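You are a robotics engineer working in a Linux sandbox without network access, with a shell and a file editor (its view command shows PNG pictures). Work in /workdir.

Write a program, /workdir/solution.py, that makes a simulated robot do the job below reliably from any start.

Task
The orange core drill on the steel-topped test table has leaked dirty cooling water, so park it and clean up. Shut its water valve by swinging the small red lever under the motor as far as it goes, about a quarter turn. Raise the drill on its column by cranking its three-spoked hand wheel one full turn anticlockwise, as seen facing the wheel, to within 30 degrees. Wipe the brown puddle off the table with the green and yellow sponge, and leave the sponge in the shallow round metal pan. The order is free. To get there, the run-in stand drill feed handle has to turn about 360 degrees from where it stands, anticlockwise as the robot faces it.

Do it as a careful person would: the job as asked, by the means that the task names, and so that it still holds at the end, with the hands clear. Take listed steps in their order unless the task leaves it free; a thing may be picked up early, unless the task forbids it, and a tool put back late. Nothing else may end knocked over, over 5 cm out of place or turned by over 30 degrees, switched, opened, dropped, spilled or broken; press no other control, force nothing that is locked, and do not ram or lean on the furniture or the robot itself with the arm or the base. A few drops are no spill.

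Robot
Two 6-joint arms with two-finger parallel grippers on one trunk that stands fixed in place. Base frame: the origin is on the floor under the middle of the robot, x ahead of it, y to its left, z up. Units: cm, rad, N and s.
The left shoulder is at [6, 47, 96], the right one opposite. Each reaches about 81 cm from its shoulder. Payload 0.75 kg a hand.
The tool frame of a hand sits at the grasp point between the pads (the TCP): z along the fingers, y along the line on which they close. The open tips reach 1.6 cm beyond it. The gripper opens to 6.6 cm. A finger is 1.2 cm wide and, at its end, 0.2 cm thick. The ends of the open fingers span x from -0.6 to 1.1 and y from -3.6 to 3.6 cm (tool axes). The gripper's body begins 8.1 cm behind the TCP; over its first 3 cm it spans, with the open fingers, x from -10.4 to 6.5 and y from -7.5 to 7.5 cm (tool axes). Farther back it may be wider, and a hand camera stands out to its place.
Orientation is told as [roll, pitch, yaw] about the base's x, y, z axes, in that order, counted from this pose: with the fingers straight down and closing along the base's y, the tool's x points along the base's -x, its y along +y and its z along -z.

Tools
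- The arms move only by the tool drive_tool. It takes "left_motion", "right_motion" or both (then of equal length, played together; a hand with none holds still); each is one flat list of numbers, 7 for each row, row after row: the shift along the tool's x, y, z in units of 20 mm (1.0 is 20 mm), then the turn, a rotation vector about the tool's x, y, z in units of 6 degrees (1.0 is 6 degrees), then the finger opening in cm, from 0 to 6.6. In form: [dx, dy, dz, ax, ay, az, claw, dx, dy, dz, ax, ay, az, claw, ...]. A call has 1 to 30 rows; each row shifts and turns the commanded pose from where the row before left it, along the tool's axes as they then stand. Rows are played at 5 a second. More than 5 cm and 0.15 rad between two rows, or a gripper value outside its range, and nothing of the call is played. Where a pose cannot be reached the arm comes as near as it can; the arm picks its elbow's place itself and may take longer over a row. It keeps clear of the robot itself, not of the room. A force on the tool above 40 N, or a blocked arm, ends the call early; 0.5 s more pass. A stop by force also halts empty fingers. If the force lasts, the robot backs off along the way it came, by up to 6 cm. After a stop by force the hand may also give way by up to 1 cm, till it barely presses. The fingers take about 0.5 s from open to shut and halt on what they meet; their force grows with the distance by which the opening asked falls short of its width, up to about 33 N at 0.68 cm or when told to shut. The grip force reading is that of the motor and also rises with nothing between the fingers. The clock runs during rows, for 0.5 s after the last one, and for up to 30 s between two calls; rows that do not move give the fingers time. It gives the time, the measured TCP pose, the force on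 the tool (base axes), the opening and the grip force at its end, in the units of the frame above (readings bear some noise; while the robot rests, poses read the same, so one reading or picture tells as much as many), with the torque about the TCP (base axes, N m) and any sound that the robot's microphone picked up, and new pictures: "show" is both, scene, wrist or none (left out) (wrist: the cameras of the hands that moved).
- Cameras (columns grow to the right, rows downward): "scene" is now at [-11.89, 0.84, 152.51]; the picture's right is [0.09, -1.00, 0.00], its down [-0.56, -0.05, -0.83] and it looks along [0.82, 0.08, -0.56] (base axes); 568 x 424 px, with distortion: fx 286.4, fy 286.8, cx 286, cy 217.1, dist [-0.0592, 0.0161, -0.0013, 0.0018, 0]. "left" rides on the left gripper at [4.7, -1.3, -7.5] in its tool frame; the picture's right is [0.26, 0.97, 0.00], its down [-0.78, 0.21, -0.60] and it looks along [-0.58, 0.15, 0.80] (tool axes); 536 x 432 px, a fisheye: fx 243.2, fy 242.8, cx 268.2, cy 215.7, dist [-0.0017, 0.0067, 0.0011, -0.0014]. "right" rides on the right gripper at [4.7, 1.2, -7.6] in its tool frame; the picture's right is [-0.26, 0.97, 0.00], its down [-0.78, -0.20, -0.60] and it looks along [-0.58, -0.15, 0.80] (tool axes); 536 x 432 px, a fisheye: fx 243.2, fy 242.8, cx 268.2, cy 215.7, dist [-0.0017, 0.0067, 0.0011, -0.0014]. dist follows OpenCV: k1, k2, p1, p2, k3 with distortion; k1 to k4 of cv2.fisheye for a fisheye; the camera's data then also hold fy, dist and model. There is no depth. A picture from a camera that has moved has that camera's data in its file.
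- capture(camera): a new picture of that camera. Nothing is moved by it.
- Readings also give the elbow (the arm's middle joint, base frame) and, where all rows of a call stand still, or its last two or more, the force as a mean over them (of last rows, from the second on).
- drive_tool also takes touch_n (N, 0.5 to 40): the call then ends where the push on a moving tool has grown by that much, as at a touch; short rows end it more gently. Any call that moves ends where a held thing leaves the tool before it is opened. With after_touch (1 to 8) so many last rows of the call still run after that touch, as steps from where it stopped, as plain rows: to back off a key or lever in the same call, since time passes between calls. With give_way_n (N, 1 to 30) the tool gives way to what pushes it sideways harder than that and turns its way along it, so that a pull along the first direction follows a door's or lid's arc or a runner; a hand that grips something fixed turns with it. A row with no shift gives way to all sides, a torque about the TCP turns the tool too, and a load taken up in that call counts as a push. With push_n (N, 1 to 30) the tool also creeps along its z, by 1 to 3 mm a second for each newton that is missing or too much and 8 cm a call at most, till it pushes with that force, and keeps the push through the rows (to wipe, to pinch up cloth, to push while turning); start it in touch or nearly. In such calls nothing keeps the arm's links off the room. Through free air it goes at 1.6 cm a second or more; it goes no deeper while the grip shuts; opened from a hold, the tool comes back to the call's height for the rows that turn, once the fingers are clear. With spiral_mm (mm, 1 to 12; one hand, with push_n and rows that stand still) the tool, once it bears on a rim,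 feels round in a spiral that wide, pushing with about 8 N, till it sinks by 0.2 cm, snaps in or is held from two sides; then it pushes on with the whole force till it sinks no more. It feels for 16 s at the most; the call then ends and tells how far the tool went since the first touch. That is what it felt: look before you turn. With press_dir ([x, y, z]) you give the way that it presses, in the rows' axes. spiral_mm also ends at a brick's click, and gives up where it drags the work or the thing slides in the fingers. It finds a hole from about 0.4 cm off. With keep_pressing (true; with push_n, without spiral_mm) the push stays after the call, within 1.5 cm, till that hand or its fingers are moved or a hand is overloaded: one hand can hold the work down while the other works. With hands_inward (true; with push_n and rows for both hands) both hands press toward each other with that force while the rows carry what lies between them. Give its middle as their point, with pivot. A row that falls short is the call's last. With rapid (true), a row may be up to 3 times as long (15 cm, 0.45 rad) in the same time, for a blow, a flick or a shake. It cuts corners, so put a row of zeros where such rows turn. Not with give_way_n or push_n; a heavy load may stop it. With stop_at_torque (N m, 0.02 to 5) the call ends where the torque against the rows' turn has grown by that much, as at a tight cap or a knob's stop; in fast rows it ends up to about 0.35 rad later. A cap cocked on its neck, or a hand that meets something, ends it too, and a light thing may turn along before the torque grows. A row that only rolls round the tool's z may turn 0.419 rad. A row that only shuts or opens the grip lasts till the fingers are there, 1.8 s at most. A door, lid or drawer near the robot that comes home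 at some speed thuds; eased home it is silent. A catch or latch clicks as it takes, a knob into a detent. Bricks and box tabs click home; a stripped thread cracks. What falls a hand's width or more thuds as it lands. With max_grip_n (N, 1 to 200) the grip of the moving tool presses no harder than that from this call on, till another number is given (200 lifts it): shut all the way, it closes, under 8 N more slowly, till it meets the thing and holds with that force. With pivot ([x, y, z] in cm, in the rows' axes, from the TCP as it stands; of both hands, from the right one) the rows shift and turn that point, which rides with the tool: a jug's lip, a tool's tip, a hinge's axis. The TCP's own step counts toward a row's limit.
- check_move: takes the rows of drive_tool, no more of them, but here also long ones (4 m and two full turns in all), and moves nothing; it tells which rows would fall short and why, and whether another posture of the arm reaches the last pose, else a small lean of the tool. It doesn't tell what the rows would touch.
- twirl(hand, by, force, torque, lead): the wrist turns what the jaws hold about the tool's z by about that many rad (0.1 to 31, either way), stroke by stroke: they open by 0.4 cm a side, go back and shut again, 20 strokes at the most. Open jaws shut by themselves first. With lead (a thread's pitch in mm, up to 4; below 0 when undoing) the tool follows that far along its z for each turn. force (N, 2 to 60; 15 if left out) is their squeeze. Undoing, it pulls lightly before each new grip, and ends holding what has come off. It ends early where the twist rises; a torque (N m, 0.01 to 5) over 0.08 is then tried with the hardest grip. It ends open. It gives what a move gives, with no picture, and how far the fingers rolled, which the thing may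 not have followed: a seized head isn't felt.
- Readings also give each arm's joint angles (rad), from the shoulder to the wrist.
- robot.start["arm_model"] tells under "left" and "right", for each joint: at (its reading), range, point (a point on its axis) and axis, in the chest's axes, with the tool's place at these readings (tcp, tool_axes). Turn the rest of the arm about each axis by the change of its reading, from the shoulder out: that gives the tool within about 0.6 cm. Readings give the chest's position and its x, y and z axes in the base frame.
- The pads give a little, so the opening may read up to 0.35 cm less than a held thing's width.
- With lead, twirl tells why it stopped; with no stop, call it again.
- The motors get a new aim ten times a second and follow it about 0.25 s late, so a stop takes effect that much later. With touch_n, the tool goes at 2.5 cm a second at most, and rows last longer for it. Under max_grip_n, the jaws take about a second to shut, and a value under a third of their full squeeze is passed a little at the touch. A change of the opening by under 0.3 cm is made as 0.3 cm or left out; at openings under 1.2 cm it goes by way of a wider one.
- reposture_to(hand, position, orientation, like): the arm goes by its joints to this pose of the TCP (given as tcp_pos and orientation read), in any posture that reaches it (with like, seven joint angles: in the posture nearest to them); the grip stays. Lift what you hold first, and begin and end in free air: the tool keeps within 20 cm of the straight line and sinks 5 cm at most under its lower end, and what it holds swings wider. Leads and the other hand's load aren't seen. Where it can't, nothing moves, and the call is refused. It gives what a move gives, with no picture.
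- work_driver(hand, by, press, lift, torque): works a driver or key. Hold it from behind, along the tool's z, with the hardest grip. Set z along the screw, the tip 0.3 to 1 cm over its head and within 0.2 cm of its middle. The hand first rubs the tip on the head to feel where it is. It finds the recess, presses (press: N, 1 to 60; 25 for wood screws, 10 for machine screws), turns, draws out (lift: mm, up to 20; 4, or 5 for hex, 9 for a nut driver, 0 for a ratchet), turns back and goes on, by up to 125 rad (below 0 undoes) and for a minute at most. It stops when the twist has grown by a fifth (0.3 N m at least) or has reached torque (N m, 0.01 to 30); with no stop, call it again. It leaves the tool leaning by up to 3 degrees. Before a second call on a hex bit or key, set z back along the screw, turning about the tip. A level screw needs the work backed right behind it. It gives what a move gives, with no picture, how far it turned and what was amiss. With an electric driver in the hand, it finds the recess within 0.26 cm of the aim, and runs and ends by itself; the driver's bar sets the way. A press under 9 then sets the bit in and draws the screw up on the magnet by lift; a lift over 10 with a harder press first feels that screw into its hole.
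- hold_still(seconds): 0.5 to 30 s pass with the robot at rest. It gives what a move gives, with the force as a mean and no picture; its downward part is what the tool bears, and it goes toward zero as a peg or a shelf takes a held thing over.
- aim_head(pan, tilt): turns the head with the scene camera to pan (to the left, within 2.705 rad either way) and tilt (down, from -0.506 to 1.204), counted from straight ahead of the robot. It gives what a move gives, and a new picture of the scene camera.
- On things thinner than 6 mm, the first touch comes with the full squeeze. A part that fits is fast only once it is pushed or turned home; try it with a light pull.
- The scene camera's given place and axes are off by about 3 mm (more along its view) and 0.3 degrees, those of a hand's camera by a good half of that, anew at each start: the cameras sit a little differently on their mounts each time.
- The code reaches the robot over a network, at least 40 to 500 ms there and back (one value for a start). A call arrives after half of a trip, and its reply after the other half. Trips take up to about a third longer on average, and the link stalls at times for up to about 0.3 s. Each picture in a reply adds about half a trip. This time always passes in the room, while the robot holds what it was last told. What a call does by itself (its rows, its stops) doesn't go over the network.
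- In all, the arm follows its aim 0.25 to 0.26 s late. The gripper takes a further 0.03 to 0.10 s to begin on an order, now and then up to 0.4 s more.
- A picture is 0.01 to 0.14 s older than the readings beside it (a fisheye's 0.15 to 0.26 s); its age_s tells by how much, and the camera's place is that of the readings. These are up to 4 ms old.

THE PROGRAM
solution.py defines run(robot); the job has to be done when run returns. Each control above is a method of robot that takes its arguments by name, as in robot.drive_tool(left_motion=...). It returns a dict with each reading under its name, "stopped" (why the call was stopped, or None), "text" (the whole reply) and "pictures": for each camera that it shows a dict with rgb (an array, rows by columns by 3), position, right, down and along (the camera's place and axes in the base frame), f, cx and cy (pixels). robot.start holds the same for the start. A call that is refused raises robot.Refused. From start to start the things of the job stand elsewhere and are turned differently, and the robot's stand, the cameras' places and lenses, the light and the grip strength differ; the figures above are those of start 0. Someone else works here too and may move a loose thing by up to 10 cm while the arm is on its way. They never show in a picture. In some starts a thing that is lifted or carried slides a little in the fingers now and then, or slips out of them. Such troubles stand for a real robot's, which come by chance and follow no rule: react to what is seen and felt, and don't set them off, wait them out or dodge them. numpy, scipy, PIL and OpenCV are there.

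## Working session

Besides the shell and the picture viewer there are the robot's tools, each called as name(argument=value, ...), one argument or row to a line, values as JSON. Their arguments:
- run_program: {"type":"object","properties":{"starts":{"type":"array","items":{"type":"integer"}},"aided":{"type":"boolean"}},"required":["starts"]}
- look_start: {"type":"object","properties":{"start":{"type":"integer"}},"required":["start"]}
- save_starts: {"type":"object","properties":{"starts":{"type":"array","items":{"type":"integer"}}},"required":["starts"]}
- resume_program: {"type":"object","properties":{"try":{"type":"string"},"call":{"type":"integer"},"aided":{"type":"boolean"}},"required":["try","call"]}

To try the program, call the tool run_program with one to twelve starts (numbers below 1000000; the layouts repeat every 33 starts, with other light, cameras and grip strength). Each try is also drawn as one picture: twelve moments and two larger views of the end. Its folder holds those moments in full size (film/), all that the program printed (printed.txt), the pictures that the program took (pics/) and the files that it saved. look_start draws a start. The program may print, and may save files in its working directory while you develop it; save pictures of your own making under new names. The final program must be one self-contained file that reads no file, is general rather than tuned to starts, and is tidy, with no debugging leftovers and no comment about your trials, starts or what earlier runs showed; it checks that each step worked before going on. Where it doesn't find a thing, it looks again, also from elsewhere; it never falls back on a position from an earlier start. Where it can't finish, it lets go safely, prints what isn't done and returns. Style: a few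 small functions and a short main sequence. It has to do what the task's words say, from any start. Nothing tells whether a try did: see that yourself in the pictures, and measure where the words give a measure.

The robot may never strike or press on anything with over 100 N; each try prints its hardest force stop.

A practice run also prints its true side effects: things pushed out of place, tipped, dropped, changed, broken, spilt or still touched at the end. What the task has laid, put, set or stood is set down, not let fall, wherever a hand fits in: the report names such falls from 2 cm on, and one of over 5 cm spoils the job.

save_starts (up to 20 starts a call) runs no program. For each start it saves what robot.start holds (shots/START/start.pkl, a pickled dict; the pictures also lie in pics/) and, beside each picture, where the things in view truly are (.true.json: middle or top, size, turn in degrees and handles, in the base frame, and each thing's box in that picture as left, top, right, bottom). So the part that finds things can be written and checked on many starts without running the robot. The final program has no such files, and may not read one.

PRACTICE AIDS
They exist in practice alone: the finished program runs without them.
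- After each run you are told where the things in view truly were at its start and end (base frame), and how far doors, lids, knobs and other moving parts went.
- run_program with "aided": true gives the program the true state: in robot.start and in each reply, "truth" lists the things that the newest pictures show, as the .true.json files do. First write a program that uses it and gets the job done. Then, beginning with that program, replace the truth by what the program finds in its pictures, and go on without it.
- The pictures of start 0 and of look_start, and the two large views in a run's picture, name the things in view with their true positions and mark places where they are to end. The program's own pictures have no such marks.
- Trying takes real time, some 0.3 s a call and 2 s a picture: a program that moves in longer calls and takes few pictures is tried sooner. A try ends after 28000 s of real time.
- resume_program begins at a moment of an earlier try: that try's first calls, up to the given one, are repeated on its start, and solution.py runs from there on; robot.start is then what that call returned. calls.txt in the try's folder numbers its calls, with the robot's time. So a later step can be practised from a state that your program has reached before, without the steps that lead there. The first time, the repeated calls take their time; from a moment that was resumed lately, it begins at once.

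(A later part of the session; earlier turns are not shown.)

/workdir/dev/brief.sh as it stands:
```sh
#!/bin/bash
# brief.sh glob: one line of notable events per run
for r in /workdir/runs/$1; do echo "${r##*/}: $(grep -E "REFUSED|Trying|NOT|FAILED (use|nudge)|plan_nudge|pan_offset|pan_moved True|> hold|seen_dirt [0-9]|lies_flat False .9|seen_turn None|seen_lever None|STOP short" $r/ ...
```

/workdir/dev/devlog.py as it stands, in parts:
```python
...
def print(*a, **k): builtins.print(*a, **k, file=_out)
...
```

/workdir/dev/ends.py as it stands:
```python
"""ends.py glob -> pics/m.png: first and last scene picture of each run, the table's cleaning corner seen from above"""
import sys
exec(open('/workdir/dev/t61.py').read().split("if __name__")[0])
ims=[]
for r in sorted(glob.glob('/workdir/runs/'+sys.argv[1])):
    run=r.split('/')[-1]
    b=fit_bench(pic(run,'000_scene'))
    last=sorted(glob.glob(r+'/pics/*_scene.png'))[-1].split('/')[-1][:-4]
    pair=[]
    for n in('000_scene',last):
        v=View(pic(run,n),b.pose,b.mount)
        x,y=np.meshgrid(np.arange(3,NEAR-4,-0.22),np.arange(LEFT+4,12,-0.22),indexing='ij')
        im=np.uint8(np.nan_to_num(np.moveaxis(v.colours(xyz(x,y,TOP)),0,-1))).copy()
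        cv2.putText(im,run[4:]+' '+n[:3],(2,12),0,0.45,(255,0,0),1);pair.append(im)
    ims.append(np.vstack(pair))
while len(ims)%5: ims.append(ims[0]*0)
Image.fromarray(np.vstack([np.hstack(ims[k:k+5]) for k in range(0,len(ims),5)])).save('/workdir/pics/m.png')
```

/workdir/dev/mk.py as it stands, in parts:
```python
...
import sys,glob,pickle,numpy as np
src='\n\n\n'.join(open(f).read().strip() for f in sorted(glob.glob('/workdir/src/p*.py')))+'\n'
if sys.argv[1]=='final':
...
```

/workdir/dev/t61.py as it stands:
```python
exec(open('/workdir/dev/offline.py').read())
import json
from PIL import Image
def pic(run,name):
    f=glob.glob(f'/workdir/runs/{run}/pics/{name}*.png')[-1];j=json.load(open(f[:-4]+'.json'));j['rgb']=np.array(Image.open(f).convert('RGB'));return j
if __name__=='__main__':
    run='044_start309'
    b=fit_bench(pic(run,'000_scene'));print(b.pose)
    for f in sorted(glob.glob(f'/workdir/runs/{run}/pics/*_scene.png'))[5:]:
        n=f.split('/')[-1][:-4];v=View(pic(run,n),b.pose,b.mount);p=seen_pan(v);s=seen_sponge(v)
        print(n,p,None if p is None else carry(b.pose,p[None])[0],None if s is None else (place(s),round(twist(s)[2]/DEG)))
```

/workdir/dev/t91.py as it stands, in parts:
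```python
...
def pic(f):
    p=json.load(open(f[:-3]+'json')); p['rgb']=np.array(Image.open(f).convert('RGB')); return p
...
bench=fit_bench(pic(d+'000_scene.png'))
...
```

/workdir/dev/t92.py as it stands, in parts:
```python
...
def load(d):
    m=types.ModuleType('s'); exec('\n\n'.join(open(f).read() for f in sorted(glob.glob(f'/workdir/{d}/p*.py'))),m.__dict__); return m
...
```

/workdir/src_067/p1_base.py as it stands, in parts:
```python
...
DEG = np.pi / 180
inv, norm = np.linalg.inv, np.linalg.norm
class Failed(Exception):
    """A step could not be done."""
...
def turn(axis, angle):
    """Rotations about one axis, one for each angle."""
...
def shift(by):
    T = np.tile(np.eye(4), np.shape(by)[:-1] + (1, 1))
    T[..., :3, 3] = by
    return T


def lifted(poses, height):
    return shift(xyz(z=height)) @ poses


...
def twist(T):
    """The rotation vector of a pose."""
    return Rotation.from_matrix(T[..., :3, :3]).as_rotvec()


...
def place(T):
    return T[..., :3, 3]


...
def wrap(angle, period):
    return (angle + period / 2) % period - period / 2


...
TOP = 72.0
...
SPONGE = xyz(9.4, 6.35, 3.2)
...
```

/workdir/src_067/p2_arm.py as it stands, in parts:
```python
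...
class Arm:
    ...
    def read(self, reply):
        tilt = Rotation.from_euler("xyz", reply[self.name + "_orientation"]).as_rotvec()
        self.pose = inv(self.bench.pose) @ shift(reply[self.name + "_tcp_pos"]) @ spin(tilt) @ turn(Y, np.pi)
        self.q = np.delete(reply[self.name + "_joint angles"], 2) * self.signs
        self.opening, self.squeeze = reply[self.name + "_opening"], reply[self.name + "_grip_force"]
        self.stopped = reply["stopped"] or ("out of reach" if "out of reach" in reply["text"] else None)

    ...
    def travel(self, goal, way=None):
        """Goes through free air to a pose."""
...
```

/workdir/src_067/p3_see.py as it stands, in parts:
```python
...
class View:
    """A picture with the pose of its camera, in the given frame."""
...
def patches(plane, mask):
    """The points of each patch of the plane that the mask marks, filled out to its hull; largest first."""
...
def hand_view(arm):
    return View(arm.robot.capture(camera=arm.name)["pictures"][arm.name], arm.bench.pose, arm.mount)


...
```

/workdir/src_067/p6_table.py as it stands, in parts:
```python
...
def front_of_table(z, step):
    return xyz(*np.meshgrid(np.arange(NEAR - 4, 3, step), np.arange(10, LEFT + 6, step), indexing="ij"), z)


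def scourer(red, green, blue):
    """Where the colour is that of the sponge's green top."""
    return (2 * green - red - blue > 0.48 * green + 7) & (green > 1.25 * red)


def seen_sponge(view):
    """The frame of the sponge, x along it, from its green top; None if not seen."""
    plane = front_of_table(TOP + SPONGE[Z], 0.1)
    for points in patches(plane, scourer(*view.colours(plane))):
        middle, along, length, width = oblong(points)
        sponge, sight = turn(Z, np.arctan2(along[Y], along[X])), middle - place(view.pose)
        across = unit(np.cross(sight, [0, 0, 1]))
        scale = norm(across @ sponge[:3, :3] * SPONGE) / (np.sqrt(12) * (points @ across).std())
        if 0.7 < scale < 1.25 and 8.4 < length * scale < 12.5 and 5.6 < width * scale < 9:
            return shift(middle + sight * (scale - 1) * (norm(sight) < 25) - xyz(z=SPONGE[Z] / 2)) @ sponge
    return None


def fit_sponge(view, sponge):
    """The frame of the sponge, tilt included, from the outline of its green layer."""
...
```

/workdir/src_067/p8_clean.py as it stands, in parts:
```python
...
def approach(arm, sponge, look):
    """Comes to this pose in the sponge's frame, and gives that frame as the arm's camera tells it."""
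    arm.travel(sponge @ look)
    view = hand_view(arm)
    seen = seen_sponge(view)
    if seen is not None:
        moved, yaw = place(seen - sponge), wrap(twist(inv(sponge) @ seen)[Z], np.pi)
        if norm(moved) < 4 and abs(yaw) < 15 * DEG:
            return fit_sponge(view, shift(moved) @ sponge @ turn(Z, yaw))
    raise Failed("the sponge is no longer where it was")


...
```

```bash
cd /workdir && cat > dev/t94.py <<'E'
exec(open('dev/t92.py').read().split('def one')[0])
def one(f):
    v=pickle.load(open(f,'rb'))
    if 'approach' not in v['who'].split('<')[:3] or 'state' not in v: return
    m=v.get('mount'); view=View(v['p'],v['state']['pose'],np.eye(4) if m is None else m)
    seen=seen_sponge(view); sp=v['state']['sponge']
    if seen is None: return
    return f,norm(place(seen-sp)),abs(wrap(twist(inv(sp)@seen)[Z],np.pi))/DEG
with Pool(4) as P: R=[r for r in P.map(one,sorted(glob.glob('runs/0[4-6]*/view_*.pkl')),20) if r]
print(len(R),np.quantile([r[1] for r in R],[.5,.9,.97,1]).round(1),np.quantile([r[2] for r in R],[.5,.9,.97,1]).round(1))
for k in(1,2): print(*['%s %.1f %.1f'%r for r in sorted(R,key=lambda r:-r[k])[:5]],sep='\n')
E
python3 dev/t94.py
```

```text
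101 [1.  1.7 1.9 2. ] [2.3 7.3 8.1 9.2]
runs/053_start448/view_014.pkl 2.0 1.5
runs/041_start105/view_025.pkl 2.0 6.5
runs/040_start7/view_012.pkl 1.9 5.8
runs/041_start105/view_031.pkl 1.9 7.3
runs/049_start401/view_013.pkl 1.8 1.9
runs/049_start405/view_012.pkl 1.1 9.2
runs/060_start1063/view_015.pkl 1.5 9.2
runs/049_start403/view_024.pkl 0.7 8.9
runs/041_start51/view_013.pkl 1.1 8.1
runs/053_start445/view_012.pkl 1.0 7.8
```

```bash
cd /workdir && cat > dev/ed2.py <<'E'
import glob
def sub(a,b):
    fs=[p for p in glob.glob('/workdir/src/p*.py') if a in open(p).read()]
    assert len(fs)==1,(a,fs)
    s=open(fs[0]).read(); assert s.count(a)==1; open(fs[0],'w').write(s.replace(a,b))
E
python3 - <<'E'
exec(open('dev/ed2.py').read())
sub('def scourer(red, green, blue):','def scourer(red, green, blue, purity=0.48):')
sub('> 0.48 * green + 7)','> purity * green + 7)')
sub('''    """The frame of the sponge, x along it, from its green top; None if not seen."""
    plane = front_of_table(TOP + SPONGE[Z], 0.1)
    for points in patches(plane, scourer(*view.colours(plane))):
''','''    """The frame of the sponge, x along it, from its green top, which is paler at a slant; None if not seen."""
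    plane = front_of_table(TOP + SPONGE[Z], 0.1)
    colours = view.colours(plane)
    for points in patches(plane, scourer(*colours)) + patches(plane, scourer(*colours, purity=0.3)):
''')
sub('''    """Comes to this pose in the sponge's frame, and gives that frame as the arm's camera tells it."""
    arm.travel(sponge @ look)
    view = hand_view(arm)
    seen = seen_sponge(view)
    if seen is not None:
        moved, yaw = place(seen - sponge), wrap(twist(inv(sponge) @ seen)[Z], np.pi)
        if norm(moved) < 4 and abs(yaw) < 15 * DEG:
            return fit_sponge(view, shift(moved) @ sponge @ turn(Z, yaw))
    raise Failed("the sponge is no longer where it was")
''','''    """Looks from this pose in the sponge's frame, or from higher up, and gives that frame as the hand sees it."""
    for height in (0, 4):
        arm.travel(lifted(sponge @ look, height))
        view = hand_view(arm)
        seen = seen_sponge(view)
        if seen is not None:
            moved, yaw = place(seen - sponge), wrap(twist(inv(sponge) @ seen)[Z], np.pi)
            if norm(moved) > 4 or abs(yaw) > 20 * DEG:
                break
            with suppress(Failed):
                return fit_sponge(view, shift(moved) @ sponge @ turn(Z, yaw))
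    raise Failed("the sponge is not seen where it was")
''')
E
cat > dev/t95.py <<'E'
exec(open('dev/t91.py').read().split("out=[]")[0])
out=[]
for k in ('098','162','283'):
    view=View(pic(d+k+'_left.png'),bench.pose); s=seen_sponge(view); f=fit_sponge(view,s)
    print(place(s).round(1),place(f).round(1),(twist(f)/DEG).round(1))
E
python3 dev/t95.py; python3 dev/mk.py -
```

```text
[-5.90295591 51.93231463 73.6       ]
[-5.5 52.3 74.2] [-5.2 52.3 74.3] [ -1.5   1.  179.2]
[-5.5 52.3 74.2] [-5.2 52.3 74.3] [ -1.4   1.  179.3]
[-5.5 52.4 74.3] [-5.2 52.3 74.4] [ -2.3   0.8 179.6]
```

run_program(
  starts=[548,518,519,520,521,522,524,525,526,527,528,529],
)

```text
start 548: the program ran to its end; ended at 271 s after 150 calls; force stops 5, the hardest at 40 N; side effects: none; picture: runs/068_start548/film.png
truly, at the start (base frame, cm): run-in stand drill water valve middle [78.3, -32.5, 92.1], turned to 80.0 degrees (shut 0.0, open 80.0); run-in stand drill feed handle middle [71.2, -24.2, 108.5], turned to 0.1 degrees (shut 0.0, open 360.0); sponge middle [73.8, 27.7, 73.6]; drip pan middle [56.5, 28.0, 73.5], turned -90.0 degrees
truly, at the end (base frame, cm): run-in stand drill water valve middle [78.3, -30.9, 103.2], turned to 0.0 degrees (shut 0.0, open 80.0); run-in stand drill feed handle middle [71.2, -24.2, 117.4], turned to -362.4 degrees (shut 0.0, open 360.0); sponge middle [55.5, 28.4, 73.9]; drip pan middle [56.3, 28.3, 73.5], turned -89.0 degrees
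truly, parts that move: run-in stand drill water valve turns from 0 (shut) to 80 (open) degrees: 80 at the start, -0 to 80 on the way, 0 at the end; run-in stand drill feed handle turns from 0 (shut) to 360 (open) degrees: 0.1 at the start, -363.7 to 3 on the way, -362.4 at the end; run-in stand drill switch turns from -25 (shut) to 25 (open) degrees: -25 at the start, -25 to -25 on the way, -25 at the end; run-in stand drill carriage slides from 0 (shut) to 260 (open) mm: -0 at the start, -0.7 to 88.9 on the way, 88.6 at the end; run-in stand drill carriage lock turns from 0 (shut) to 180 (open) degrees: 0 at the start, 0 to 0 on the way, -0 at the end; run-in stand drill spindle turns from 0 (shut) to 360 (open) degrees: 0 at the start, 0 to 0 on the way, 0 at the end; run-in stand power switch turns from 0 (shut) to 90 (open) degrees: 0 at the start, 0 to 0 on the way, 0 at the end; run-in stand volts dial turns from 0 (shut) to 180 (open) degrees: 0 at the start, 0 to 0 on the way, 0 at the end

start 518: the program ran to its end; ended at 265 s after 155 calls; force stops 2, the hardest at 40 N; side effects: none; picture: runs/068_start518/film.png
truly, at the start (base frame, cm): run-in stand drill water valve middle [73.3, -27.5, 92.1], turned to 80.0 degrees (shut 0.0, open 80.0); run-in stand drill feed handle middle [66.2, -19.2, 108.5], turned to 0.1 degrees (shut 0.0, open 360.0); sponge middle [65.2, 32.2, 73.6]; drip pan middle [51.5, 33.0, 73.5], turned -90.0 degrees
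truly, at the end (base frame, cm): run-in stand drill water valve middle [73.3, -25.9, 103.0], turned to 0.0 degrees (shut 0.0, open 80.0); run-in stand drill feed handle middle [66.2, -19.2, 117.2], turned to -355.1 degrees (shut 0.0, open 360.0); sponge middle [50.7, 32.6, 73.9]; drip pan middle [51.8, 33.0, 73.5], turned -89.0 degrees
truly, parts that move: run-in stand drill water valve turns from 0 (shut) to 80 (open) degrees: 80 at the start, -0 to 80 on the way, 0 at the end; run-in stand drill feed handle turns from 0 (shut) to 360 (open) degrees: 0.1 at the start, -355.9 to 0.3 on the way, -355.1 at the end; run-in stand drill carriage slides from 0 (shut) to 260 (open) mm: -0 at the start, -0.1 to 87 on the way, 86.8 at the end; run-in stand drill switch turns from -25 (shut) to 25 (open) degrees: -25 at the start, -25 to -25 on the way, -25 at the end; run-in stand drill carriage lock turns from 0 (shut) to 180 (open) degrees: 0 at the start, 0 to 0 on the way, -0 at the end; run-in stand drill spindle turns from 0 (shut) to 360 (open) degrees: 0 at the start, 0 to 0 on the way, 0 at the end; run-in stand power switch turns from 0 (shut) to 90 (open) degrees: 0 at the start, 0 to 0 on the way, 0 at the end; run-in stand volts dial turns from 0 (shut) to 180 (open) degrees: 0 at the start, 0 to 0 on the way, 0 at the end

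start 519: the program ran to its end; ended at 305 s after 152 calls; force stops 2, the hardest at 40 N; side effects: none; picture: runs/068_start519/film.png
truly, at the start (base frame, cm): run-in stand drill water valve middle [73.3, -32.5, 92.1], turned to 80.0 degrees (shut 0.0, open 80.0); run-in stand drill feed handle middle [66.2, -24.2, 108.5], turned to 0.1 degrees (shut 0.0, open 360.0); sponge middle [69.6, 29.0, 73.6]; drip pan middle [53.2, 30.1, 73.5], turned -73.0 degrees
truly, at the end (base frame, cm): run-in stand drill water valve middle [73.3, -30.9, 103.4], turned to 0.0 degrees (shut 0.0, open 80.0); run-in stand drill feed handle middle [66.2, -24.2, 117.6], turned to -372.0 degrees (shut 0.0, open 360.0); sponge middle [52.7, 29.6, 73.9]; drip pan middle [53.2, 30.1, 73.5], turned -73.0 degrees
truly, parts that move: run-in stand drill water valve turns from 0 (shut) to 80 (open) degrees: 80 at the start, -0 to 80 on the way, 0 at the end; run-in stand drill feed handle turns from 0 (shut) to 360 (open) degrees: 0.1 at the start, -372.8 to 3.1 on the way, -372 at the end; run-in stand drill carriage slides from 0 (shut) to 260 (open) mm: -0 at the start, -0.7 to 91.1 on the way, 90.9 at the end; run-in stand drill switch turns from -25 (shut) to 25 (open) degrees: -25 at the start, -25 to -25 on the way, -25 at the end; run-in stand drill carriage lock turns from 0 (shut) to 180 (open) degrees: 0 at the start, 0 to 0 on the way, -0 at the end; run-in stand drill spindle turns from 0 (shut) to 360 (open) degrees: 0 at the start, 0 to 0 on the way, 0 at the end; run-in stand volts dial turns from 0 (shut) to 180 (open) degrees: 0 at the start, 0 to 0 on the way, 0 at the end; run-in stand power switch turns from 0 (shut) to 90 (open)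 degrees: 0 at the start, 0 to 0 on the way, 0 at the end

start 520: the program ran to its end; ended at 284 s after 150 calls; force stops 1, the hardest at 40 N; side effects: none; picture: runs/068_start520/film.png
truly, at the start (base frame, cm): run-in stand drill water valve middle [73.3, -32.5, 92.1], turned to 80.0 degrees (shut 0.0, open 80.0); run-in stand drill feed handle middle [66.2, -24.2, 108.5], turned to 0.1 degrees (shut 0.0, open 360.0); sponge middle [67.9, 25.9, 73.6]; drip pan middle [53.3, 31.6, 73.5], turned -5.0 degrees
truly, at the end (base frame, cm): run-in stand drill water valve middle [73.3, -30.9, 102.7], turned to 0.0 degrees (shut 0.0, open 80.0); run-in stand drill feed handle middle [66.2, -24.2, 116.9], turned to -345.2 degrees (shut 0.0, open 360.0); sponge middle [53.6, 30.8, 73.9]; drip pan middle [53.7, 31.7, 73.5], turned -4.0 degrees
truly, parts that move: run-in stand drill water valve turns from 0 (shut) to 80 (open) degrees: 80 at the start, -0 to 80 on the way, 0 at the end; run-in stand drill feed handle turns from 0 (shut) to 360 (open) degrees: 0.1 at the start, -346 to 0.2 on the way, -345.2 at the end; run-in stand drill carriage slides from 0 (shut) to 260 (open) mm: -0 at the start, -0 to 84.5 on the way, 84.3 at the end; run-in stand drill switch turns from -25 (shut) to 25 (open) degrees: -25 at the start, -25 to -25 on the way, -25 at the end; run-in stand drill spindle turns from 0 (shut) to 360 (open) degrees: 0 at the start, 0 to 0 on the way, 0 at the end; run-in stand drill carriage lock turns from 0 (shut) to 180 (open) degrees: 0 at the start, 0 to 0 on the way, -0 at the end; run-in stand power switch turns from 0 (shut) to 90 (open) degrees: 0 at the start, 0 to 0 on the way, 0 at the end; run-in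 stand volts dial turns from 0 (shut) to 180 (open) degrees: 0 at the start, 0 to 0 on the way, 0 at the end

start 521: the program ran to its end; ended at 214 s after 127 calls; force stops 2, the hardest at 40 N; side effects: none; picture: runs/068_start521/film.png
truly, at the start (base frame, cm): run-in stand drill water valve middle [73.3, -32.5, 92.1], turned to 80.0 degrees (shut 0.0, open 80.0); run-in stand drill feed handle middle [66.2, -24.2, 108.5], turned to 0.1 degrees (shut 0.0, open 360.0); sponge middle [68.5, 31.3, 73.6]; drip pan middle [51.5, 28.0, 73.5], turned -90.0 degrees
truly, at the end (base frame, cm): run-in stand drill water valve middle [73.3, -30.9, 103.2], turned to 0.0 degrees (shut 0.0, open 80.0); run-in stand drill feed handle middle [66.2, -24.2, 117.4], turned to -362.7 degrees (shut 0.0, open 360.0); sponge middle [52.5, 28.1, 73.9]; drip pan middle [51.9, 28.3, 73.5], turned -89.0 degrees
truly, parts that move: run-in stand drill water valve turns from 0 (shut) to 80 (open) degrees: 80 at the start, -0 to 80 on the way, 0 at the end; run-in stand drill feed handle turns from 0 (shut) to 360 (open) degrees: 0.1 at the start, -364.2 to 2.1 on the way, -362.7 at the end; run-in stand drill carriage slides from 0 (shut) to 260 (open) mm: -0 at the start, -0.5 to 89 on the way, 88.6 at the end; run-in stand drill switch turns from -25 (shut) to 25 (open) degrees: -25 at the start, -25 to -25 on the way, -25 at the end; run-in stand drill carriage lock turns from 0 (shut) to 180 (open) degrees: 0 at the start, 0 to 0 on the way, -0 at the end; run-in stand drill spindle turns from 0 (shut) to 360 (open) degrees: 0 at the start, 0 to 0 on the way, 0 at the end; run-in stand volts dial turns from 0 (shut) to 180 (open) degrees: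 0 at the start, 0 to 0 on the way, 0 at the end; run-in stand power switch turns from 0 (shut) to 90 (open) degrees: 0 at the start, 0 to 0 on the way, 0 at the end

start 522: the program ran to its end; ended at 339 s after 210 calls; force stops 0; side effects: none; picture: runs/068_start522/film.png
truly, at the start (base frame, cm): run-in stand drill water valve middle [73.3, -32.5, 92.1], turned to 80.0 degrees (shut 0.0, open 80.0); run-in stand drill feed handle middle [66.2, -24.2, 108.5], turned to 0.1 degrees (shut 0.0, open 360.0); sponge middle [65.5, 32.5, 73.6]; drip pan middle [51.5, 28.0, 73.5], turned -90.0 degrees
truly, at the end (base frame, cm): run-in stand drill water valve middle [73.3, -30.9, 102.8], turned to 0.0 degrees (shut 0.0, open 80.0); run-in stand drill feed handle middle [66.2, -24.2, 117.0], turned to -348.1 degrees (shut 0.0, open 360.0); sponge middle [52.4, 28.0, 73.9]; drip pan middle [51.8, 28.3, 73.5], turned -89.0 degrees
truly, parts that move: run-in stand drill water valve turns from 0 (shut) to 80 (open) degrees: 80 at the start, -0 to 80 on the way, 0 at the end; run-in stand drill feed handle turns from 0 (shut) to 360 (open) degrees: 0.1 at the start, -349 to 1.6 on the way, -348.1 at the end; run-in stand drill carriage slides from 0 (shut) to 260 (open) mm: -0 at the start, -0.4 to 85.3 on the way, 85.1 at the end; run-in stand drill switch turns from -25 (shut) to 25 (open) degrees: -25 at the start, -25 to -25 on the way, -25 at the end; run-in stand drill carriage lock turns from 0 (shut) to 180 (open) degrees: 0 at the start, 0 to 0 on the way, -0 at the end; run-in stand drill spindle turns from 0 (shut) to 360 (open) degrees: 0 at the start, 0 to 0 on the way, 0 at the end; run-in stand power switch turns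 from 0 (shut) to 90 (open) degrees: 0 at the start, 0 to 0 on the way, 0 at the end; run-in stand volts dial turns from 0 (shut) to 180 (open) degrees: 0 at the start, 0 to 0 on the way, 0 at the end

start 524: the program ran to its end; ended at 244 s after 148 calls; force stops 2, the hardest at 40 N; side effects: none; picture: runs/068_start524/film.png
truly, at the start (base frame, cm): run-in stand drill water valve middle [73.3, -27.5, 92.1], turned to 80.0 degrees (shut 0.0, open 80.0); run-in stand drill feed handle middle [66.2, -19.2, 108.5], turned to 0.1 degrees (shut 0.0, open 360.0); sponge middle [66.3, 31.8, 73.6]; drip pan middle [51.5, 33.0, 73.5], turned -90.0 degrees
truly, at the end (base frame, cm): run-in stand drill water valve middle [73.3, -25.9, 103.0], turned to 0.0 degrees (shut 0.0, open 80.0); run-in stand drill feed handle middle [66.2, -19.2, 117.2], turned to -357.2 degrees (shut 0.0, open 360.0); sponge middle [51.8, 32.6, 73.9]; drip pan middle [52.0, 33.1, 73.5], turned -89.0 degrees
truly, parts that move: run-in stand drill water valve turns from 0 (shut) to 80 (open) degrees: 80 at the start, -0 to 80 on the way, 0 at the end; run-in stand drill feed handle turns from 0 (shut) to 360 (open) degrees: 0.1 at the start, -358 to 1.4 on the way, -357.2 at the end; run-in stand drill carriage slides from 0 (shut) to 260 (open) mm: -0 at the start, -0.3 to 87.5 on the way, 87.3 at the end; run-in stand drill switch turns from -25 (shut) to 25 (open) degrees: -25 at the start, -25 to -25 on the way, -25 at the end; run-in stand drill carriage lock turns from 0 (shut) to 180 (open) degrees: 0 at the start, 0 to 0 on the way, -0 at the end; run-in stand drill spindle turns from 0 (shut) to 360 (open) degrees: 0 at the start, 0 to 0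 on the way, 0 at the end; run-in stand volts dial turns from 0 (shut) to 180 (open) degrees: 0 at the start, 0 to 0 on the way, 0 at the end; run-in stand power switch turns from 0 (shut) to 90 (open) degrees: 0 at the start, 0 to 0 on the way, 0 at the end

start 525: the program ran to its end; ended at 227 s after 153 calls; force stops 7, the hardest at 40 N; side effects: none; picture: runs/068_start525/film.png
truly, at the start (base frame, cm): run-in stand drill water valve middle [78.3, -32.5, 92.1], turned to 80.0 degrees (shut 0.0, open 80.0); run-in stand drill feed handle middle [71.2, -24.2, 108.5], turned to 0.1 degrees (shut 0.0, open 360.0); sponge middle [73.2, 25.8, 73.6]; drip pan middle [57.3, 31.6, 73.5], turned 90.0 degrees
truly, at the end (base frame, cm): run-in stand drill water valve middle [78.3, -30.9, 103.0], turned to 0.0 degrees (shut 0.0, open 80.0); run-in stand drill feed handle middle [71.2, -24.2, 117.2], turned to -356.6 degrees (shut 0.0, open 360.0); sponge middle [57.9, 31.0, 73.9]; drip pan middle [57.6, 31.8, 73.5], turned 90.0 degrees
truly, parts that move: run-in stand drill water valve turns from 0 (shut) to 80 (open) degrees: 80 at the start, -0 to 80 on the way, 0 at the end; run-in stand drill feed handle turns from 0 (shut) to 360 (open) degrees: 0.1 at the start, -357.4 to 1.7 on the way, -356.6 at the end; run-in stand drill carriage slides from 0 (shut) to 260 (open) mm: -0 at the start, -0.4 to 87.3 on the way, 87.1 at the end; run-in stand drill switch turns from -25 (shut) to 25 (open) degrees: -25 at the start, -25 to -25 on the way, -25 at the end; run-in stand drill carriage lock turns from 0 (shut) to 180 (open) degrees: 0 at the start, 0 to 0 on the way, -0 at the end; run-in stand drill spindle turns from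 0 (shut) to 360 (open) degrees: 0 at the start, 0 to 0 on the way, 0 at the end; run-in stand volts dial turns from 0 (shut) to 180 (open) degrees: 0 at the start, 0 to 0 on the way, 0 at the end; run-in stand power switch turns from 0 (shut) to 90 (open) degrees: 0 at the start, 0 to 0 on the way, 0 at the end

start 526: the program ran to its end; ended at 195 s after 122 calls; force stops 1, the hardest at 40 N; side effects: none; picture: runs/068_start526/film.png
truly, at the start (base frame, cm): run-in stand drill water valve middle [73.3, -32.5, 92.1], turned to 80.0 degrees (shut 0.0, open 80.0); run-in stand drill feed handle middle [66.2, -24.2, 108.5], turned to 0.1 degrees (shut 0.0, open 360.0); sponge middle [66.2, 31.5, 73.6]; drip pan middle [51.5, 29.6, 73.5], turned -99.0 degrees
truly, at the end (base frame, cm): run-in stand drill water valve middle [73.3, -30.9, 103.1], turned to 0.0 degrees (shut 0.0, open 80.0); run-in stand drill feed handle middle [66.2, -24.2, 117.3], turned to -360.3 degrees (shut 0.0, open 360.0); sponge middle [52.3, 29.9, 73.9]; drip pan middle [51.8, 29.9, 73.5], turned -98.0 degrees
truly, parts that move: run-in stand drill water valve turns from 0 (shut) to 80 (open) degrees: 80 at the start, -0 to 80 on the way, 0 at the end; run-in stand drill feed handle turns from 0 (shut) to 360 (open) degrees: 0.1 at the start, -361 to 0.2 on the way, -360.3 at the end; run-in stand drill switch turns from -25 (shut) to 25 (open) degrees: -25 at the start, -25 to -25 on the way, -25 at the end; run-in stand drill carriage slides from 0 (shut) to 260 (open) mm: -0 at the start, -0.1 to 88.2 on the way, 88 at the end; run-in stand drill carriage lock turns from 0 (shut) to 180 (open) degrees: 0 at the start, 0 to 0 on the way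, -0 at the end; run-in stand drill spindle turns from 0 (shut) to 360 (open) degrees: 0 at the start, 0 to 0 on the way, 0 at the end; run-in stand volts dial turns from 0 (shut) to 180 (open) degrees: 0 at the start, 0 to 0 on the way, 0 at the end; run-in stand power switch turns from 0 (shut) to 90 (open) degrees: 0 at the start, 0 to 0 on the way, 0 at the end

start 527: the program ran to its end; ended at 217 s after 145 calls; force stops 0; side effects: none; picture: runs/068_start527/film.png
truly, at the start (base frame, cm): run-in stand drill water valve middle [68.3, -32.5, 92.1], turned to 80.0 degrees (shut 0.0, open 80.0); run-in stand drill feed handle middle [61.2, -24.2, 108.5], turned to 0.1 degrees (shut 0.0, open 360.0); sponge middle [62.8, 27.4, 73.6]; drip pan middle [46.5, 28.0, 73.5], turned -90.0 degrees; run-in stand drill carriage middle [70.0, -31.3, 110.5], slid to -0.0 (shut 0.0, open 26.0)
truly, at the end (base frame, cm): run-in stand drill water valve middle [68.3, -30.9, 102.8], turned to 0.0 degrees (shut 0.0, open 80.0); run-in stand drill feed handle middle [61.2, -24.2, 117.0], turned to -346.8 degrees (shut 0.0, open 360.0); sponge middle [47.9, 28.3, 73.9]; drip pan middle [47.2, 28.1, 73.5], turned -89.0 degrees; run-in stand drill carriage middle [70.0, -31.3, 119.0], slid to 8.47 (shut 0.0, open 26.0)
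truly, parts that move: run-in stand drill water valve turns from 0 (shut) to 80 (open) degrees: 80 at the start, -0 to 80 on the way, 0 at the end; run-in stand drill feed handle turns from 0 (shut) to 360 (open) degrees: 0.1 at the start, -347.6 to 0.5 on the way, -346.8 at the end; run-in stand drill carriage slides from 0 (shut) to 260 (open) mm: -0 at the start, -0.1 to 84.9 on the way, 84.7 at the end; run-in stand drill switch turns from -25 (shut) to 25 (open) degrees: -25 at the start, -25 to -25 on the way, -25 at the end; run-in stand drill carriage lock turns from 0 (shut) to 180 (open) degrees: 0 at the start, 0 to 0 on the way, -0 at the end; run-in stand drill spindle turns from 0 (shut) to 360 (open) degrees: 0 at the start, 0 to 0 on the way, 0 at the end; run-in stand volts dial turns from 0 (shut) to 180 (open) degrees: 0 at the start, 0 to 0 on the way, 0 at the end; run-in stand power switch turns from 0 (shut) to 90 (open) degrees: 0 at the start, 0 to 0 on the way, 0 at the end

start 528: the program ran to its end; ended at 242 s after 186 calls; force stops 2, the hardest at 40 N; side effects: none; picture: runs/068_start528/film.png
truly, at the start (base frame, cm): run-in stand drill water valve middle [73.3, -32.5, 92.1], turned to 80.0 degrees (shut 0.0, open 80.0); run-in stand drill feed handle middle [66.2, -24.2, 108.5], turned to 0.1 degrees (shut 0.0, open 360.0); sponge middle [65.9, 25.9, 73.6]; drip pan middle [51.5, 28.0, 73.5], turned -90.0 degrees
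truly, at the end (base frame, cm): run-in stand drill water valve middle [73.3, -30.9, 103.2], turned to 0.0 degrees (shut 0.0, open 80.0); run-in stand drill feed handle middle [66.2, -24.2, 117.4], turned to -364.2 degrees (shut 0.0, open 360.0); sponge middle [51.7, 28.3, 73.9]; drip pan middle [51.7, 28.1, 73.5], turned -90.0 degrees
truly, parts that move: run-in stand drill water valve turns from 0 (shut) to 80 (open) degrees: 80 at the start, -0 to 80 on the way, 0 at the end; run-in stand drill feed handle turns from 0 (shut) to 360 (open) degrees: 0.1 at the start, -364.9 to 2.7 on the way, -364.2 at the end; run-in stand drill carriage slides from 0 (shut) to 260 (open) mm: -0 at the start, -0.7 to 89.2 on the way, 89 at the end; run-in stand drill switch turns from -25 (shut) to 25 (open) degrees: -25 at the start, -25 to -25 on the way, -25 at the end; run-in stand drill carriage lock turns from 0 (shut) to 180 (open) degrees: 0 at the start, 0 to 0 on the way, -0 at the end; run-in stand drill spindle turns from 0 (shut) to 360 (open) degrees: 0 at the start, 0 to 0 on the way, 0 at the end; run-in stand volts dial turns from 0 (shut) to 180 (open) degrees: 0 at the start, 0 to 0 on the way, 0 at the end; run-in stand power switch turns from 0 (shut) to 90 (open) degrees: 0 at the start, 0 to 0 on the way, 0 at the end

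start 529: the program ran to its end; ended at 218 s after 147 calls; force stops 1, the hardest at 40 N; side effects: none; picture: runs/068_start529/film.png
truly, at the start (base frame, cm): run-in stand drill water valve middle [73.3, -32.5, 92.1], turned to 80.0 degrees (shut 0.0, open 80.0); run-in stand drill feed handle middle [66.2, -24.2, 108.5], turned to 0.1 degrees (shut 0.0, open 360.0); sponge middle [66.6, 28.3, 73.6]; drip pan middle [51.5, 28.0, 73.5], turned -90.0 degrees
truly, at the end (base frame, cm): run-in stand drill water valve middle [73.3, -30.9, 102.8], turned to 0.0 degrees (shut 0.0, open 80.0); run-in stand drill feed handle middle [66.2, -24.2, 117.0], turned to -347.2 degrees (shut 0.0, open 360.0); sponge middle [52.1, 27.4, 73.9]; drip pan middle [51.6, 27.9, 73.5], turned -90.0 degrees
truly, parts that move: run-in stand drill water valve turns from 0 (shut) to 80 (open) degrees: 80 at the start, -0 to 80 on the way, 0 at the end; run-in stand drill feed handle turns from 0 (shut) to 360 (open) degrees: 0.1 at the start, -348.1 to 0.2 on the way, -347.2 at the end; run-in stand drill switch turns from -25 (shut) to 25 (open) degrees: -25 at the start, -25 to -25 on the way, -25 at the end; run-in stand drill carriage slides from 0 (shut) to 260 (open) mm: -0 at the start, -0.1 to 85.1 on the way, 84.8 at the end; run-in stand drill carriage lock turns from 0 (shut) to 180 (open) degrees: 0 at the start, 0 to 0 on the way, -0 at the end; run-in stand drill spindle turns from 0 (shut) to 360 (open) degrees: 0 at the start, 0 to 0 on the way, 0 at the end; run-in stand volts dial turns from 0 (shut) to 180 (open) degrees: 0 at the start, 0 to 0 on the way, 0 at the end; run-in stand power switch turns from 0 (shut) to 90 (open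) degrees: 0 at the start, 0 to 0 on the way, 0 at the end
```

```bash
cd /workdir && dev/brief.sh '068*' | cut -c1-420; python3 dev/ends.py '068*'; cp pics/m.png pics/m68.png; python3 dev/ends.py '067*'; python3 -c "
from PIL import Image
a,b=Image.open('pics/m.png'),Image.open('pics/m68.png')
im=Image.new('RGB',(a.width+b.width,a.height)); im.paste(a,(0,0)); im.paste(b,(a.width,0)); im.resize((im.width*2//3,im.height*2//3)).save('pics/m.png')"
```

```text
068_start518: hold 0.13;nudge;hold 0.66;pan [-0.2 -0.2 -0. ];
068_start519: hold -0.72;nudge;hold 0.61;pan [ 0.5 -0.8 0. ];lies_flat False (9);
068_start520: hold -0.72;nudge;hold 0.61;pan [ 0.2 -0.8 0. ];
068_start521: hold 0.35;pan [ 0.2 0. -0. ];
068_start522: hold 0.46; FAILED use_sponge the sponge is not held;hold 0.59;hold 0.09;nudge;hold 0.58;pan [-1. -2.2 -0. ];pan [0.8 0.8 0. ];
068_start524: hold 0.21;nudge;hold 0.69;pan [-0.2 -0.5 -0. ];
068_start525: hold -0.30;nudge;hold 0.32;pan [ 0.2 -1. 0. ];
068_start526: hold 0.63;pan [0.2 0. 0. ];
068_start527: hold -0.29;nudge;hold 0.54;pan [ 0.5 0. -0. ];
068_start528: hold 0.46; FAILED use_sponge a finger caught on the sponge's edge;hold 0.42; FAILED use_sponge a finger caught on the sponge's edge;hold 0.42;pan [ 0.5 -0.5 -0. ];
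068_start529: hold 0.05;nudge;hold 0.64;pan [ 0.5 -1.5 0. ];pan [-0.2 0. 0. ];
068_start548: hold 0.02;nudge;hold 0.44;pan [-0.2 0.5 0. ];
```

View /workdir/pics/m.png

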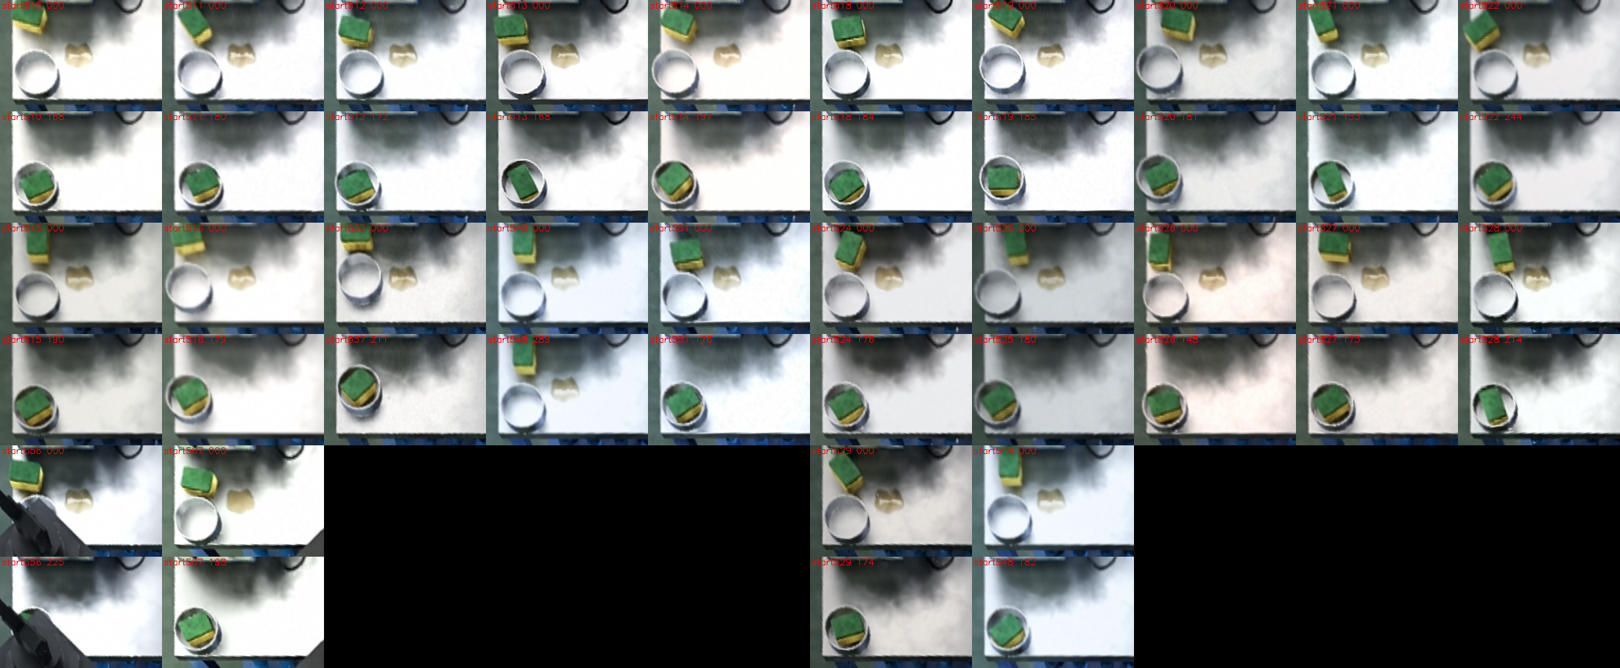

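```bash
cd /workdir && grep -n -B14 -A22 "FAILED use_sponge" runs/068_start522/log.txt | grep -v "travel<" | cut -c1-170
```

```text
111-161.8 l sink<take<use_spon n1 [-11.7  57.8  77.1] lag [ 0.6 -0.2  0.7] F [-11   2   8] op 6.6/0 [ -5  50  75 -40  39  83]  
112-      view 16 left hand_view<take<use_sponge<clean_up<carry_out 
113-   > fit_sponge [ 0.  0. -0.] [0.1 0.  0. ]
114-163.2 l sink<take<use_spon n1 [-11.6  57.7  77.1] lag [ 0.4 -0.2  0.6] F [-9  2  6] op 6.6/0 [ -5  50  75 -40  39  84]  
115-      view 17 left hand_view<take<use_sponge<clean_up<carry_out 
116-   > fit_sponge [-0.  0.  0.] [-0.  -0.1 -0. ]
117-165.4 l sink<take<use_spon n5 [-11.3  57.   75.2] lag [ 0.6 -0.3  0.7] F [-17   2   7] op 6.6/0 [ -6  53  72 -40  39  83]  
118-      view 18 left hand_view<lies_flat<take<use_sponge 
119-   > fit_sponge [ 0.1 -0.1  0. ] [-0.3  0.3 -0.4]
120-   > lies_flat True (2)
121-167.2 l take<use_sponge    n3 [-10.9  56.3  74.1] lag [ 0.8 -0.3  0.8] F [-17   3   8] op 6.6/0 [ -7  55  70 -40  38  82]  
122-169.3 l grip<take<use_spon n3 [-10.6  56.1  74.2] lag [ 0.5 -0.1  0.6] F [ 5  0 -1] op 3.7/8 [ -7  55  70 -41  38  83]  STOP 3 : the held thing left the tool; the com
123-171.4 l move<ferry<wipe    n6 [-10.5  56.1  78.6] lag [0.7 0.1 2.2] F [  0  -1 -10] op 3.7/8 [ -6  52  68 -41  45  80]  
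124-173.4 l move<ferry<wipe    n6 [-13.5  51.5  78.8] lag [ 0.5 -0.3  1.7] F [21 -3 -9] op 5.0/4 [-12  47  77 -42  38  76]  
125:   FAILED use_sponge the sponge is not held
126-174.6 l let_go<clean_up<ca n2 [-13.4  51.3  79.3] lag [ 0.6 -0.3  1.9] F [ 2  0 -9] op 3.7/8 [-12  47  77 -42  38  75]  
127-176.2 l grip<let_go<clean_ n3 [-13.2  51.3  79.6] lag [ 0.5 -0.2  1.6] F [19 -3 -8] op 6.6/0 [-12  46  77 -42  38  76]  
128-179.0 l let_go<clean_up<ca n10 [-13.4  51.3  84.1] lag [ 0.4 -0.2  1.8] F [ 0 -1 -9] op 6.6/0 [-12  41  77 -38  42  70]  
132-      view 19 scene scene_view<lookouts<survey<clean_up<carry_out 
133-   > seen_sponge None
134-   > seen_pan [-22.5  52.9  72. ]
135-      view 20 left hand_view<lookouts<survey<clean_up<carry_out 
136-   > seen_sponge None
140-      view 21 scene scene_view<lookouts<survey<clean_up<carry_out 
141-   > seen_sponge None
142-      view 22 left hand_view<lookouts<survey<clean_up<carry_out 
143-   > seen_sponge None
145-      view 23 scene scene_view<lookouts<survey<clean_up<carry_out 
146-   > seen_sponge None
147-      view 24 left hand_view<lookouts<survey<clean_up<carry_out 
```

```bash
cd /workdir && sed -n 147,200p runs/068_start522/log.txt | grep -v "travel<\|fit_sponge\|view " | cut -c1-150; python3 - <<'E'
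import pickle,glob
from PIL import Image
im=Image.new('RGB',(536*4,432*2))
for i,k in enumerate([18,19,20,22,24,25,26,27]):
    v=pickle.load(open(f'runs/068_start522/view_{k:03d}.pkl','rb')); im.paste(Image.fromarray(v['p']['rgb']),(536*(i%4),432*(i//4)))
im.resize((1608,648)).save('pics/m.png')
L=pickle.load(open('runs/068_start522/log.pkl','rb'))
for e in L:
    if 169<e['r']['clock']<175: print(e['r']['text'][:330].replace('\n',' | '))
E
grep -h "op [45]\.[0-9]/" runs/0[56]*/log.txt | grep -E "ferry|wipe|lay|over_pan" | head
```

```text
   > seen_sponge None
   > seen_sponge None
   > seen_sponge [-13.1  53.   73.6] -59
   > hold 0.59 end 0 tilt 30
   > touches_pan True
198.8 l grip<rake<clean_up n3 [-22.1  53.2  81. ] lag [ 0.5 -0.3  2.1] F [10 -3 -8] op 2.0/0 [-28  31 100  36  32 -65]  
200.2 l move<rake          n2 [-21.6  52.9  82.9] lag [ 0.4 -0.3  2.4] F [15 -8 -8] op 2.0/0 [-28  29 100  36  31 -66]  
202.4 l move<rake          n7 [-21.8  52.9  77.8] lag [ 0.2 -0.1  0.2] F [-2 -1  6] op 2.0/0 [-28  36 101  44  26 -75]  
204.4 l move<rake          n6 [-15.6  52.8  77.7] lag [0.4 0.  0.6] F [-15   7   4] op 2.0/0 [-25  43  85  34  31 -61]  
206.5 l move<rake          n6 [-9.  52.9 76.7] lag [0.4 0.2 0.6] F [-15   5   6] op 2.0/0 [-22  55  63  25  38 -48]  
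208.3 l move<rake          n5 [-9.4 53.2 79.9] lag [ 0.7 -0.1  3.2] F [22 -9 -8] op 2.0/0 [-22  51  63  23  43 -45]  
209.5 l move<rake          n2 [-9.2 53.3 81.2] lag [ 0.7 -0.3  3.4] F [ 23 -10  -6] op 2.0/0 [-21  50  64  22  42 -45]  
211.2 l grip<let_go<clean_ n3 [-9.2 53.4 81.2] lag [ 0.7 -0.4  3.4] F [20 -8 -5] op 6.6/0 [-21  50  64  23  42 -45]  
   > seen_sponge [-9.2 51.6 73.6] -76
   > seen_pan [-23.1  52.9  72. ]
   > hold 0.09 end 0 tilt 35
   > plan_nudge [0. 3. 0.] 60
   > seen_sponge [-10.4  51.9  72.4] -86
223.6 l grip<nudge<clean_u n3 [-11.1  53.3  81.4] lag [ 0.4 -0.2  0.9] F [-14   3   4] op 4.0/0 [-13  49  64 -18  49  43]  
225.4 l move<nudge         n5 [-10.4  51.9  76.6] lag [ 0.6 -0.3  0.9] F [-19   5   6] op 4.0/0 [-14  55  61 -19  43  44]  
236.8 l nudge<clean_up     n49 [-9.9 54.5 75.5] lag [-0.5  0.4 -1.2] F [-13   5  13] op 4.0/0 [-20  55  65  21  39 -47]  
238.8 l move<nudge         n6 [-10.8  54.9  77.7] lag [ 1.1 -0.1  3.3] F [14 -6 -9] op 4.0/0 [-20  52  66  20  43 -45]  
239.9 l move<nudge         n2 [-10.2  54.6  79.2] lag [ 1.2 -0.2  3.8] F [ 1 -1 -8] op 4.0/0 [-20  51  65  20  44 -45]  
241.0 l let_go<clean_up<ca n1 [-10.1  54.6  79.6] lag [ 1.  -0.1  3.6] F [  3  -2 -10] op 4.0/0 [-20  50  65  20  44 -45]  
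242.5 l grip<let_go<clean_ n3 [-10.1  54.7  79.7] lag [ 1.  -0.2  3.5] F [ 7 -3 -8] op 6.6/0 [-20  50  65  20  44 -45]  
245.3 l let_go<clean_up<ca n10 [-10.1  54.6  84.2] lag [ 0.7 -0.1  3.8] F [ 1  0 -9] op 6.6/0 [-20  47  63  18  49 -43]  
   > seen_sponge [-9.8 54.3 73.6] -16
   > seen_pan [-22.5  52.9  72. ]
   > hold 0.58 end 180 tilt 30
   > seen_sponge [-10.9  54.4  72.5] -23
clock: 169.3 | left_tcp_pos: [64.75, 31.72, 74.25] | left_orientation: [0.086, -0.577, -1.094] | left_force: [5.2, -0.1, -0.8] | left_mean force: [-9.91, 2.01, 6.56] | left_ft_torque: [-0.08, 0.13, -0.01] | left_opening: 3.73 | left_grip_force: 8.0 | left_joint angles: [0.122, 0.967, 0.0, 1.216, 0.709, 0.663, -1.452] | left_elbow: [33.91, 43.59, 
clock: 171.4 | left_tcp_pos: [64.9, 31.75, 78.6] | left_orientation: [0.01, -0.615, -1.049] | left_force: [-0.5, -1.1, -9.6] | left_ft_torque: [0.09, -0.36, 0.21] | left_opening: 3.71 | left_grip_force: 8.0 | left_joint angles: [0.101, 0.904, 0.0, 1.189, 0.709, 0.785, -1.391] | left_elbow: [33.1, 44.19, 109.92] | right_tcp_pos: [30.38, -47.06, 11
clock: 173.4 | left_tcp_pos: [61.86, 27.12, 78.8] | left_orientation: [-0.002, -0.611, -1.007] | left_force: [20.9, -3.4, -8.6] | left_ft_torque: [0.03, 0.32, -0.37] | left_opening: 5.04 | left_grip_force: 3.8 | left_joint angles: [0.202, 0.822, 0.0, 1.346, 0.738, 0.663, -1.33] | left_elbow: [31.49, 41.81, 112.12] | right_tcp_pos: [30.38, -47.06,
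clock: 174.6 | left_tcp_pos: [61.96, 27.0, 79.27] | left_orientation: [-0.005, -0.614, -0.995] | left_force: [1.7, 0.1, -9.1] | left_ft_torque: [0.01, -0.32, 0.3] | left_opening: 3.71 | left_grip_force: 7.8 | left_joint angles: [0.204, 0.813, 0.0, 1.347, 0.735, 0.663, -1.312] | left_elbow: [31.4, 41.71, 112.3] | right_tcp_pos: [30.37, -47.06, 115
212.7 l grip<release<lay<u n3 [-23.8  52.6  78.5] lag [ 0.7 -0.1  1.9] F [13 -3 -8] op 4.0/0 [ -7  31 108 -48  32  92]  
214.9 l move<release<lay   n8 [-24.1  53.2  76.5] lag [-0.   0.1 -0.2] F [1 0 8] op 4.0/0 [ -6  33 109 -55  29 100]  
218.2 l stir<release<lay   n12 [-24.5  53.2  75.6] lag [0.4 0.1 0.7] F [-2 -3  0] op 4.0/0 [ -7  34 110 -55  29 100]  
219.7 l move<release<lay   n4 [-24.8  53.4  78.8] lag [ 0.5 -0.   2. ] F [12 -3 -9] op 4.0/0 [ -6  30 110 -47  33  91]  
213.2 l grip<release<lay<u n3 [-21.3  54.8  79.9] lag [0.5 0.2 1. ] F [ 6 -2 -9] op 4.0/0 [-10  33 100 -44  34  84]  
215.6 l move<release<lay   n8 [-21.4  55.1  77.9] lag [-0.2  0.4 -1. ] F [ 3 -1  5] op 4.0/0 [ -9  36 101 -51  31  92]  
216.5 l move<release<lay   n2 [-21.6  55.2  77. ] lag [-0.   0.3 -1.2] F [-12   2  10] op 4.0/0 [ -9  37 101 -51  31  92]  
217.5 l move<release<lay   n2 [-21.6  55.2  76.7] lag [-0.2  0.4 -1.4] F [-13   2  10] op 4.0/0 [-10  37 101 -49  31  90]  
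220.5 l stir<release<lay   n12 [-21.3  54.9  76.3] lag [-0.5  0.8 -1. ] F [12 -4  2] op 4.0/0 [-10  38 100 -48  30  89]  
222.3 l move<release<lay   n6 [-21.6  55.3  80.6] lag [0.5 0.3 0.9] F [ 8 -2 -9] op 4.0/0 [-10  32 101 -42  35  83]  
```

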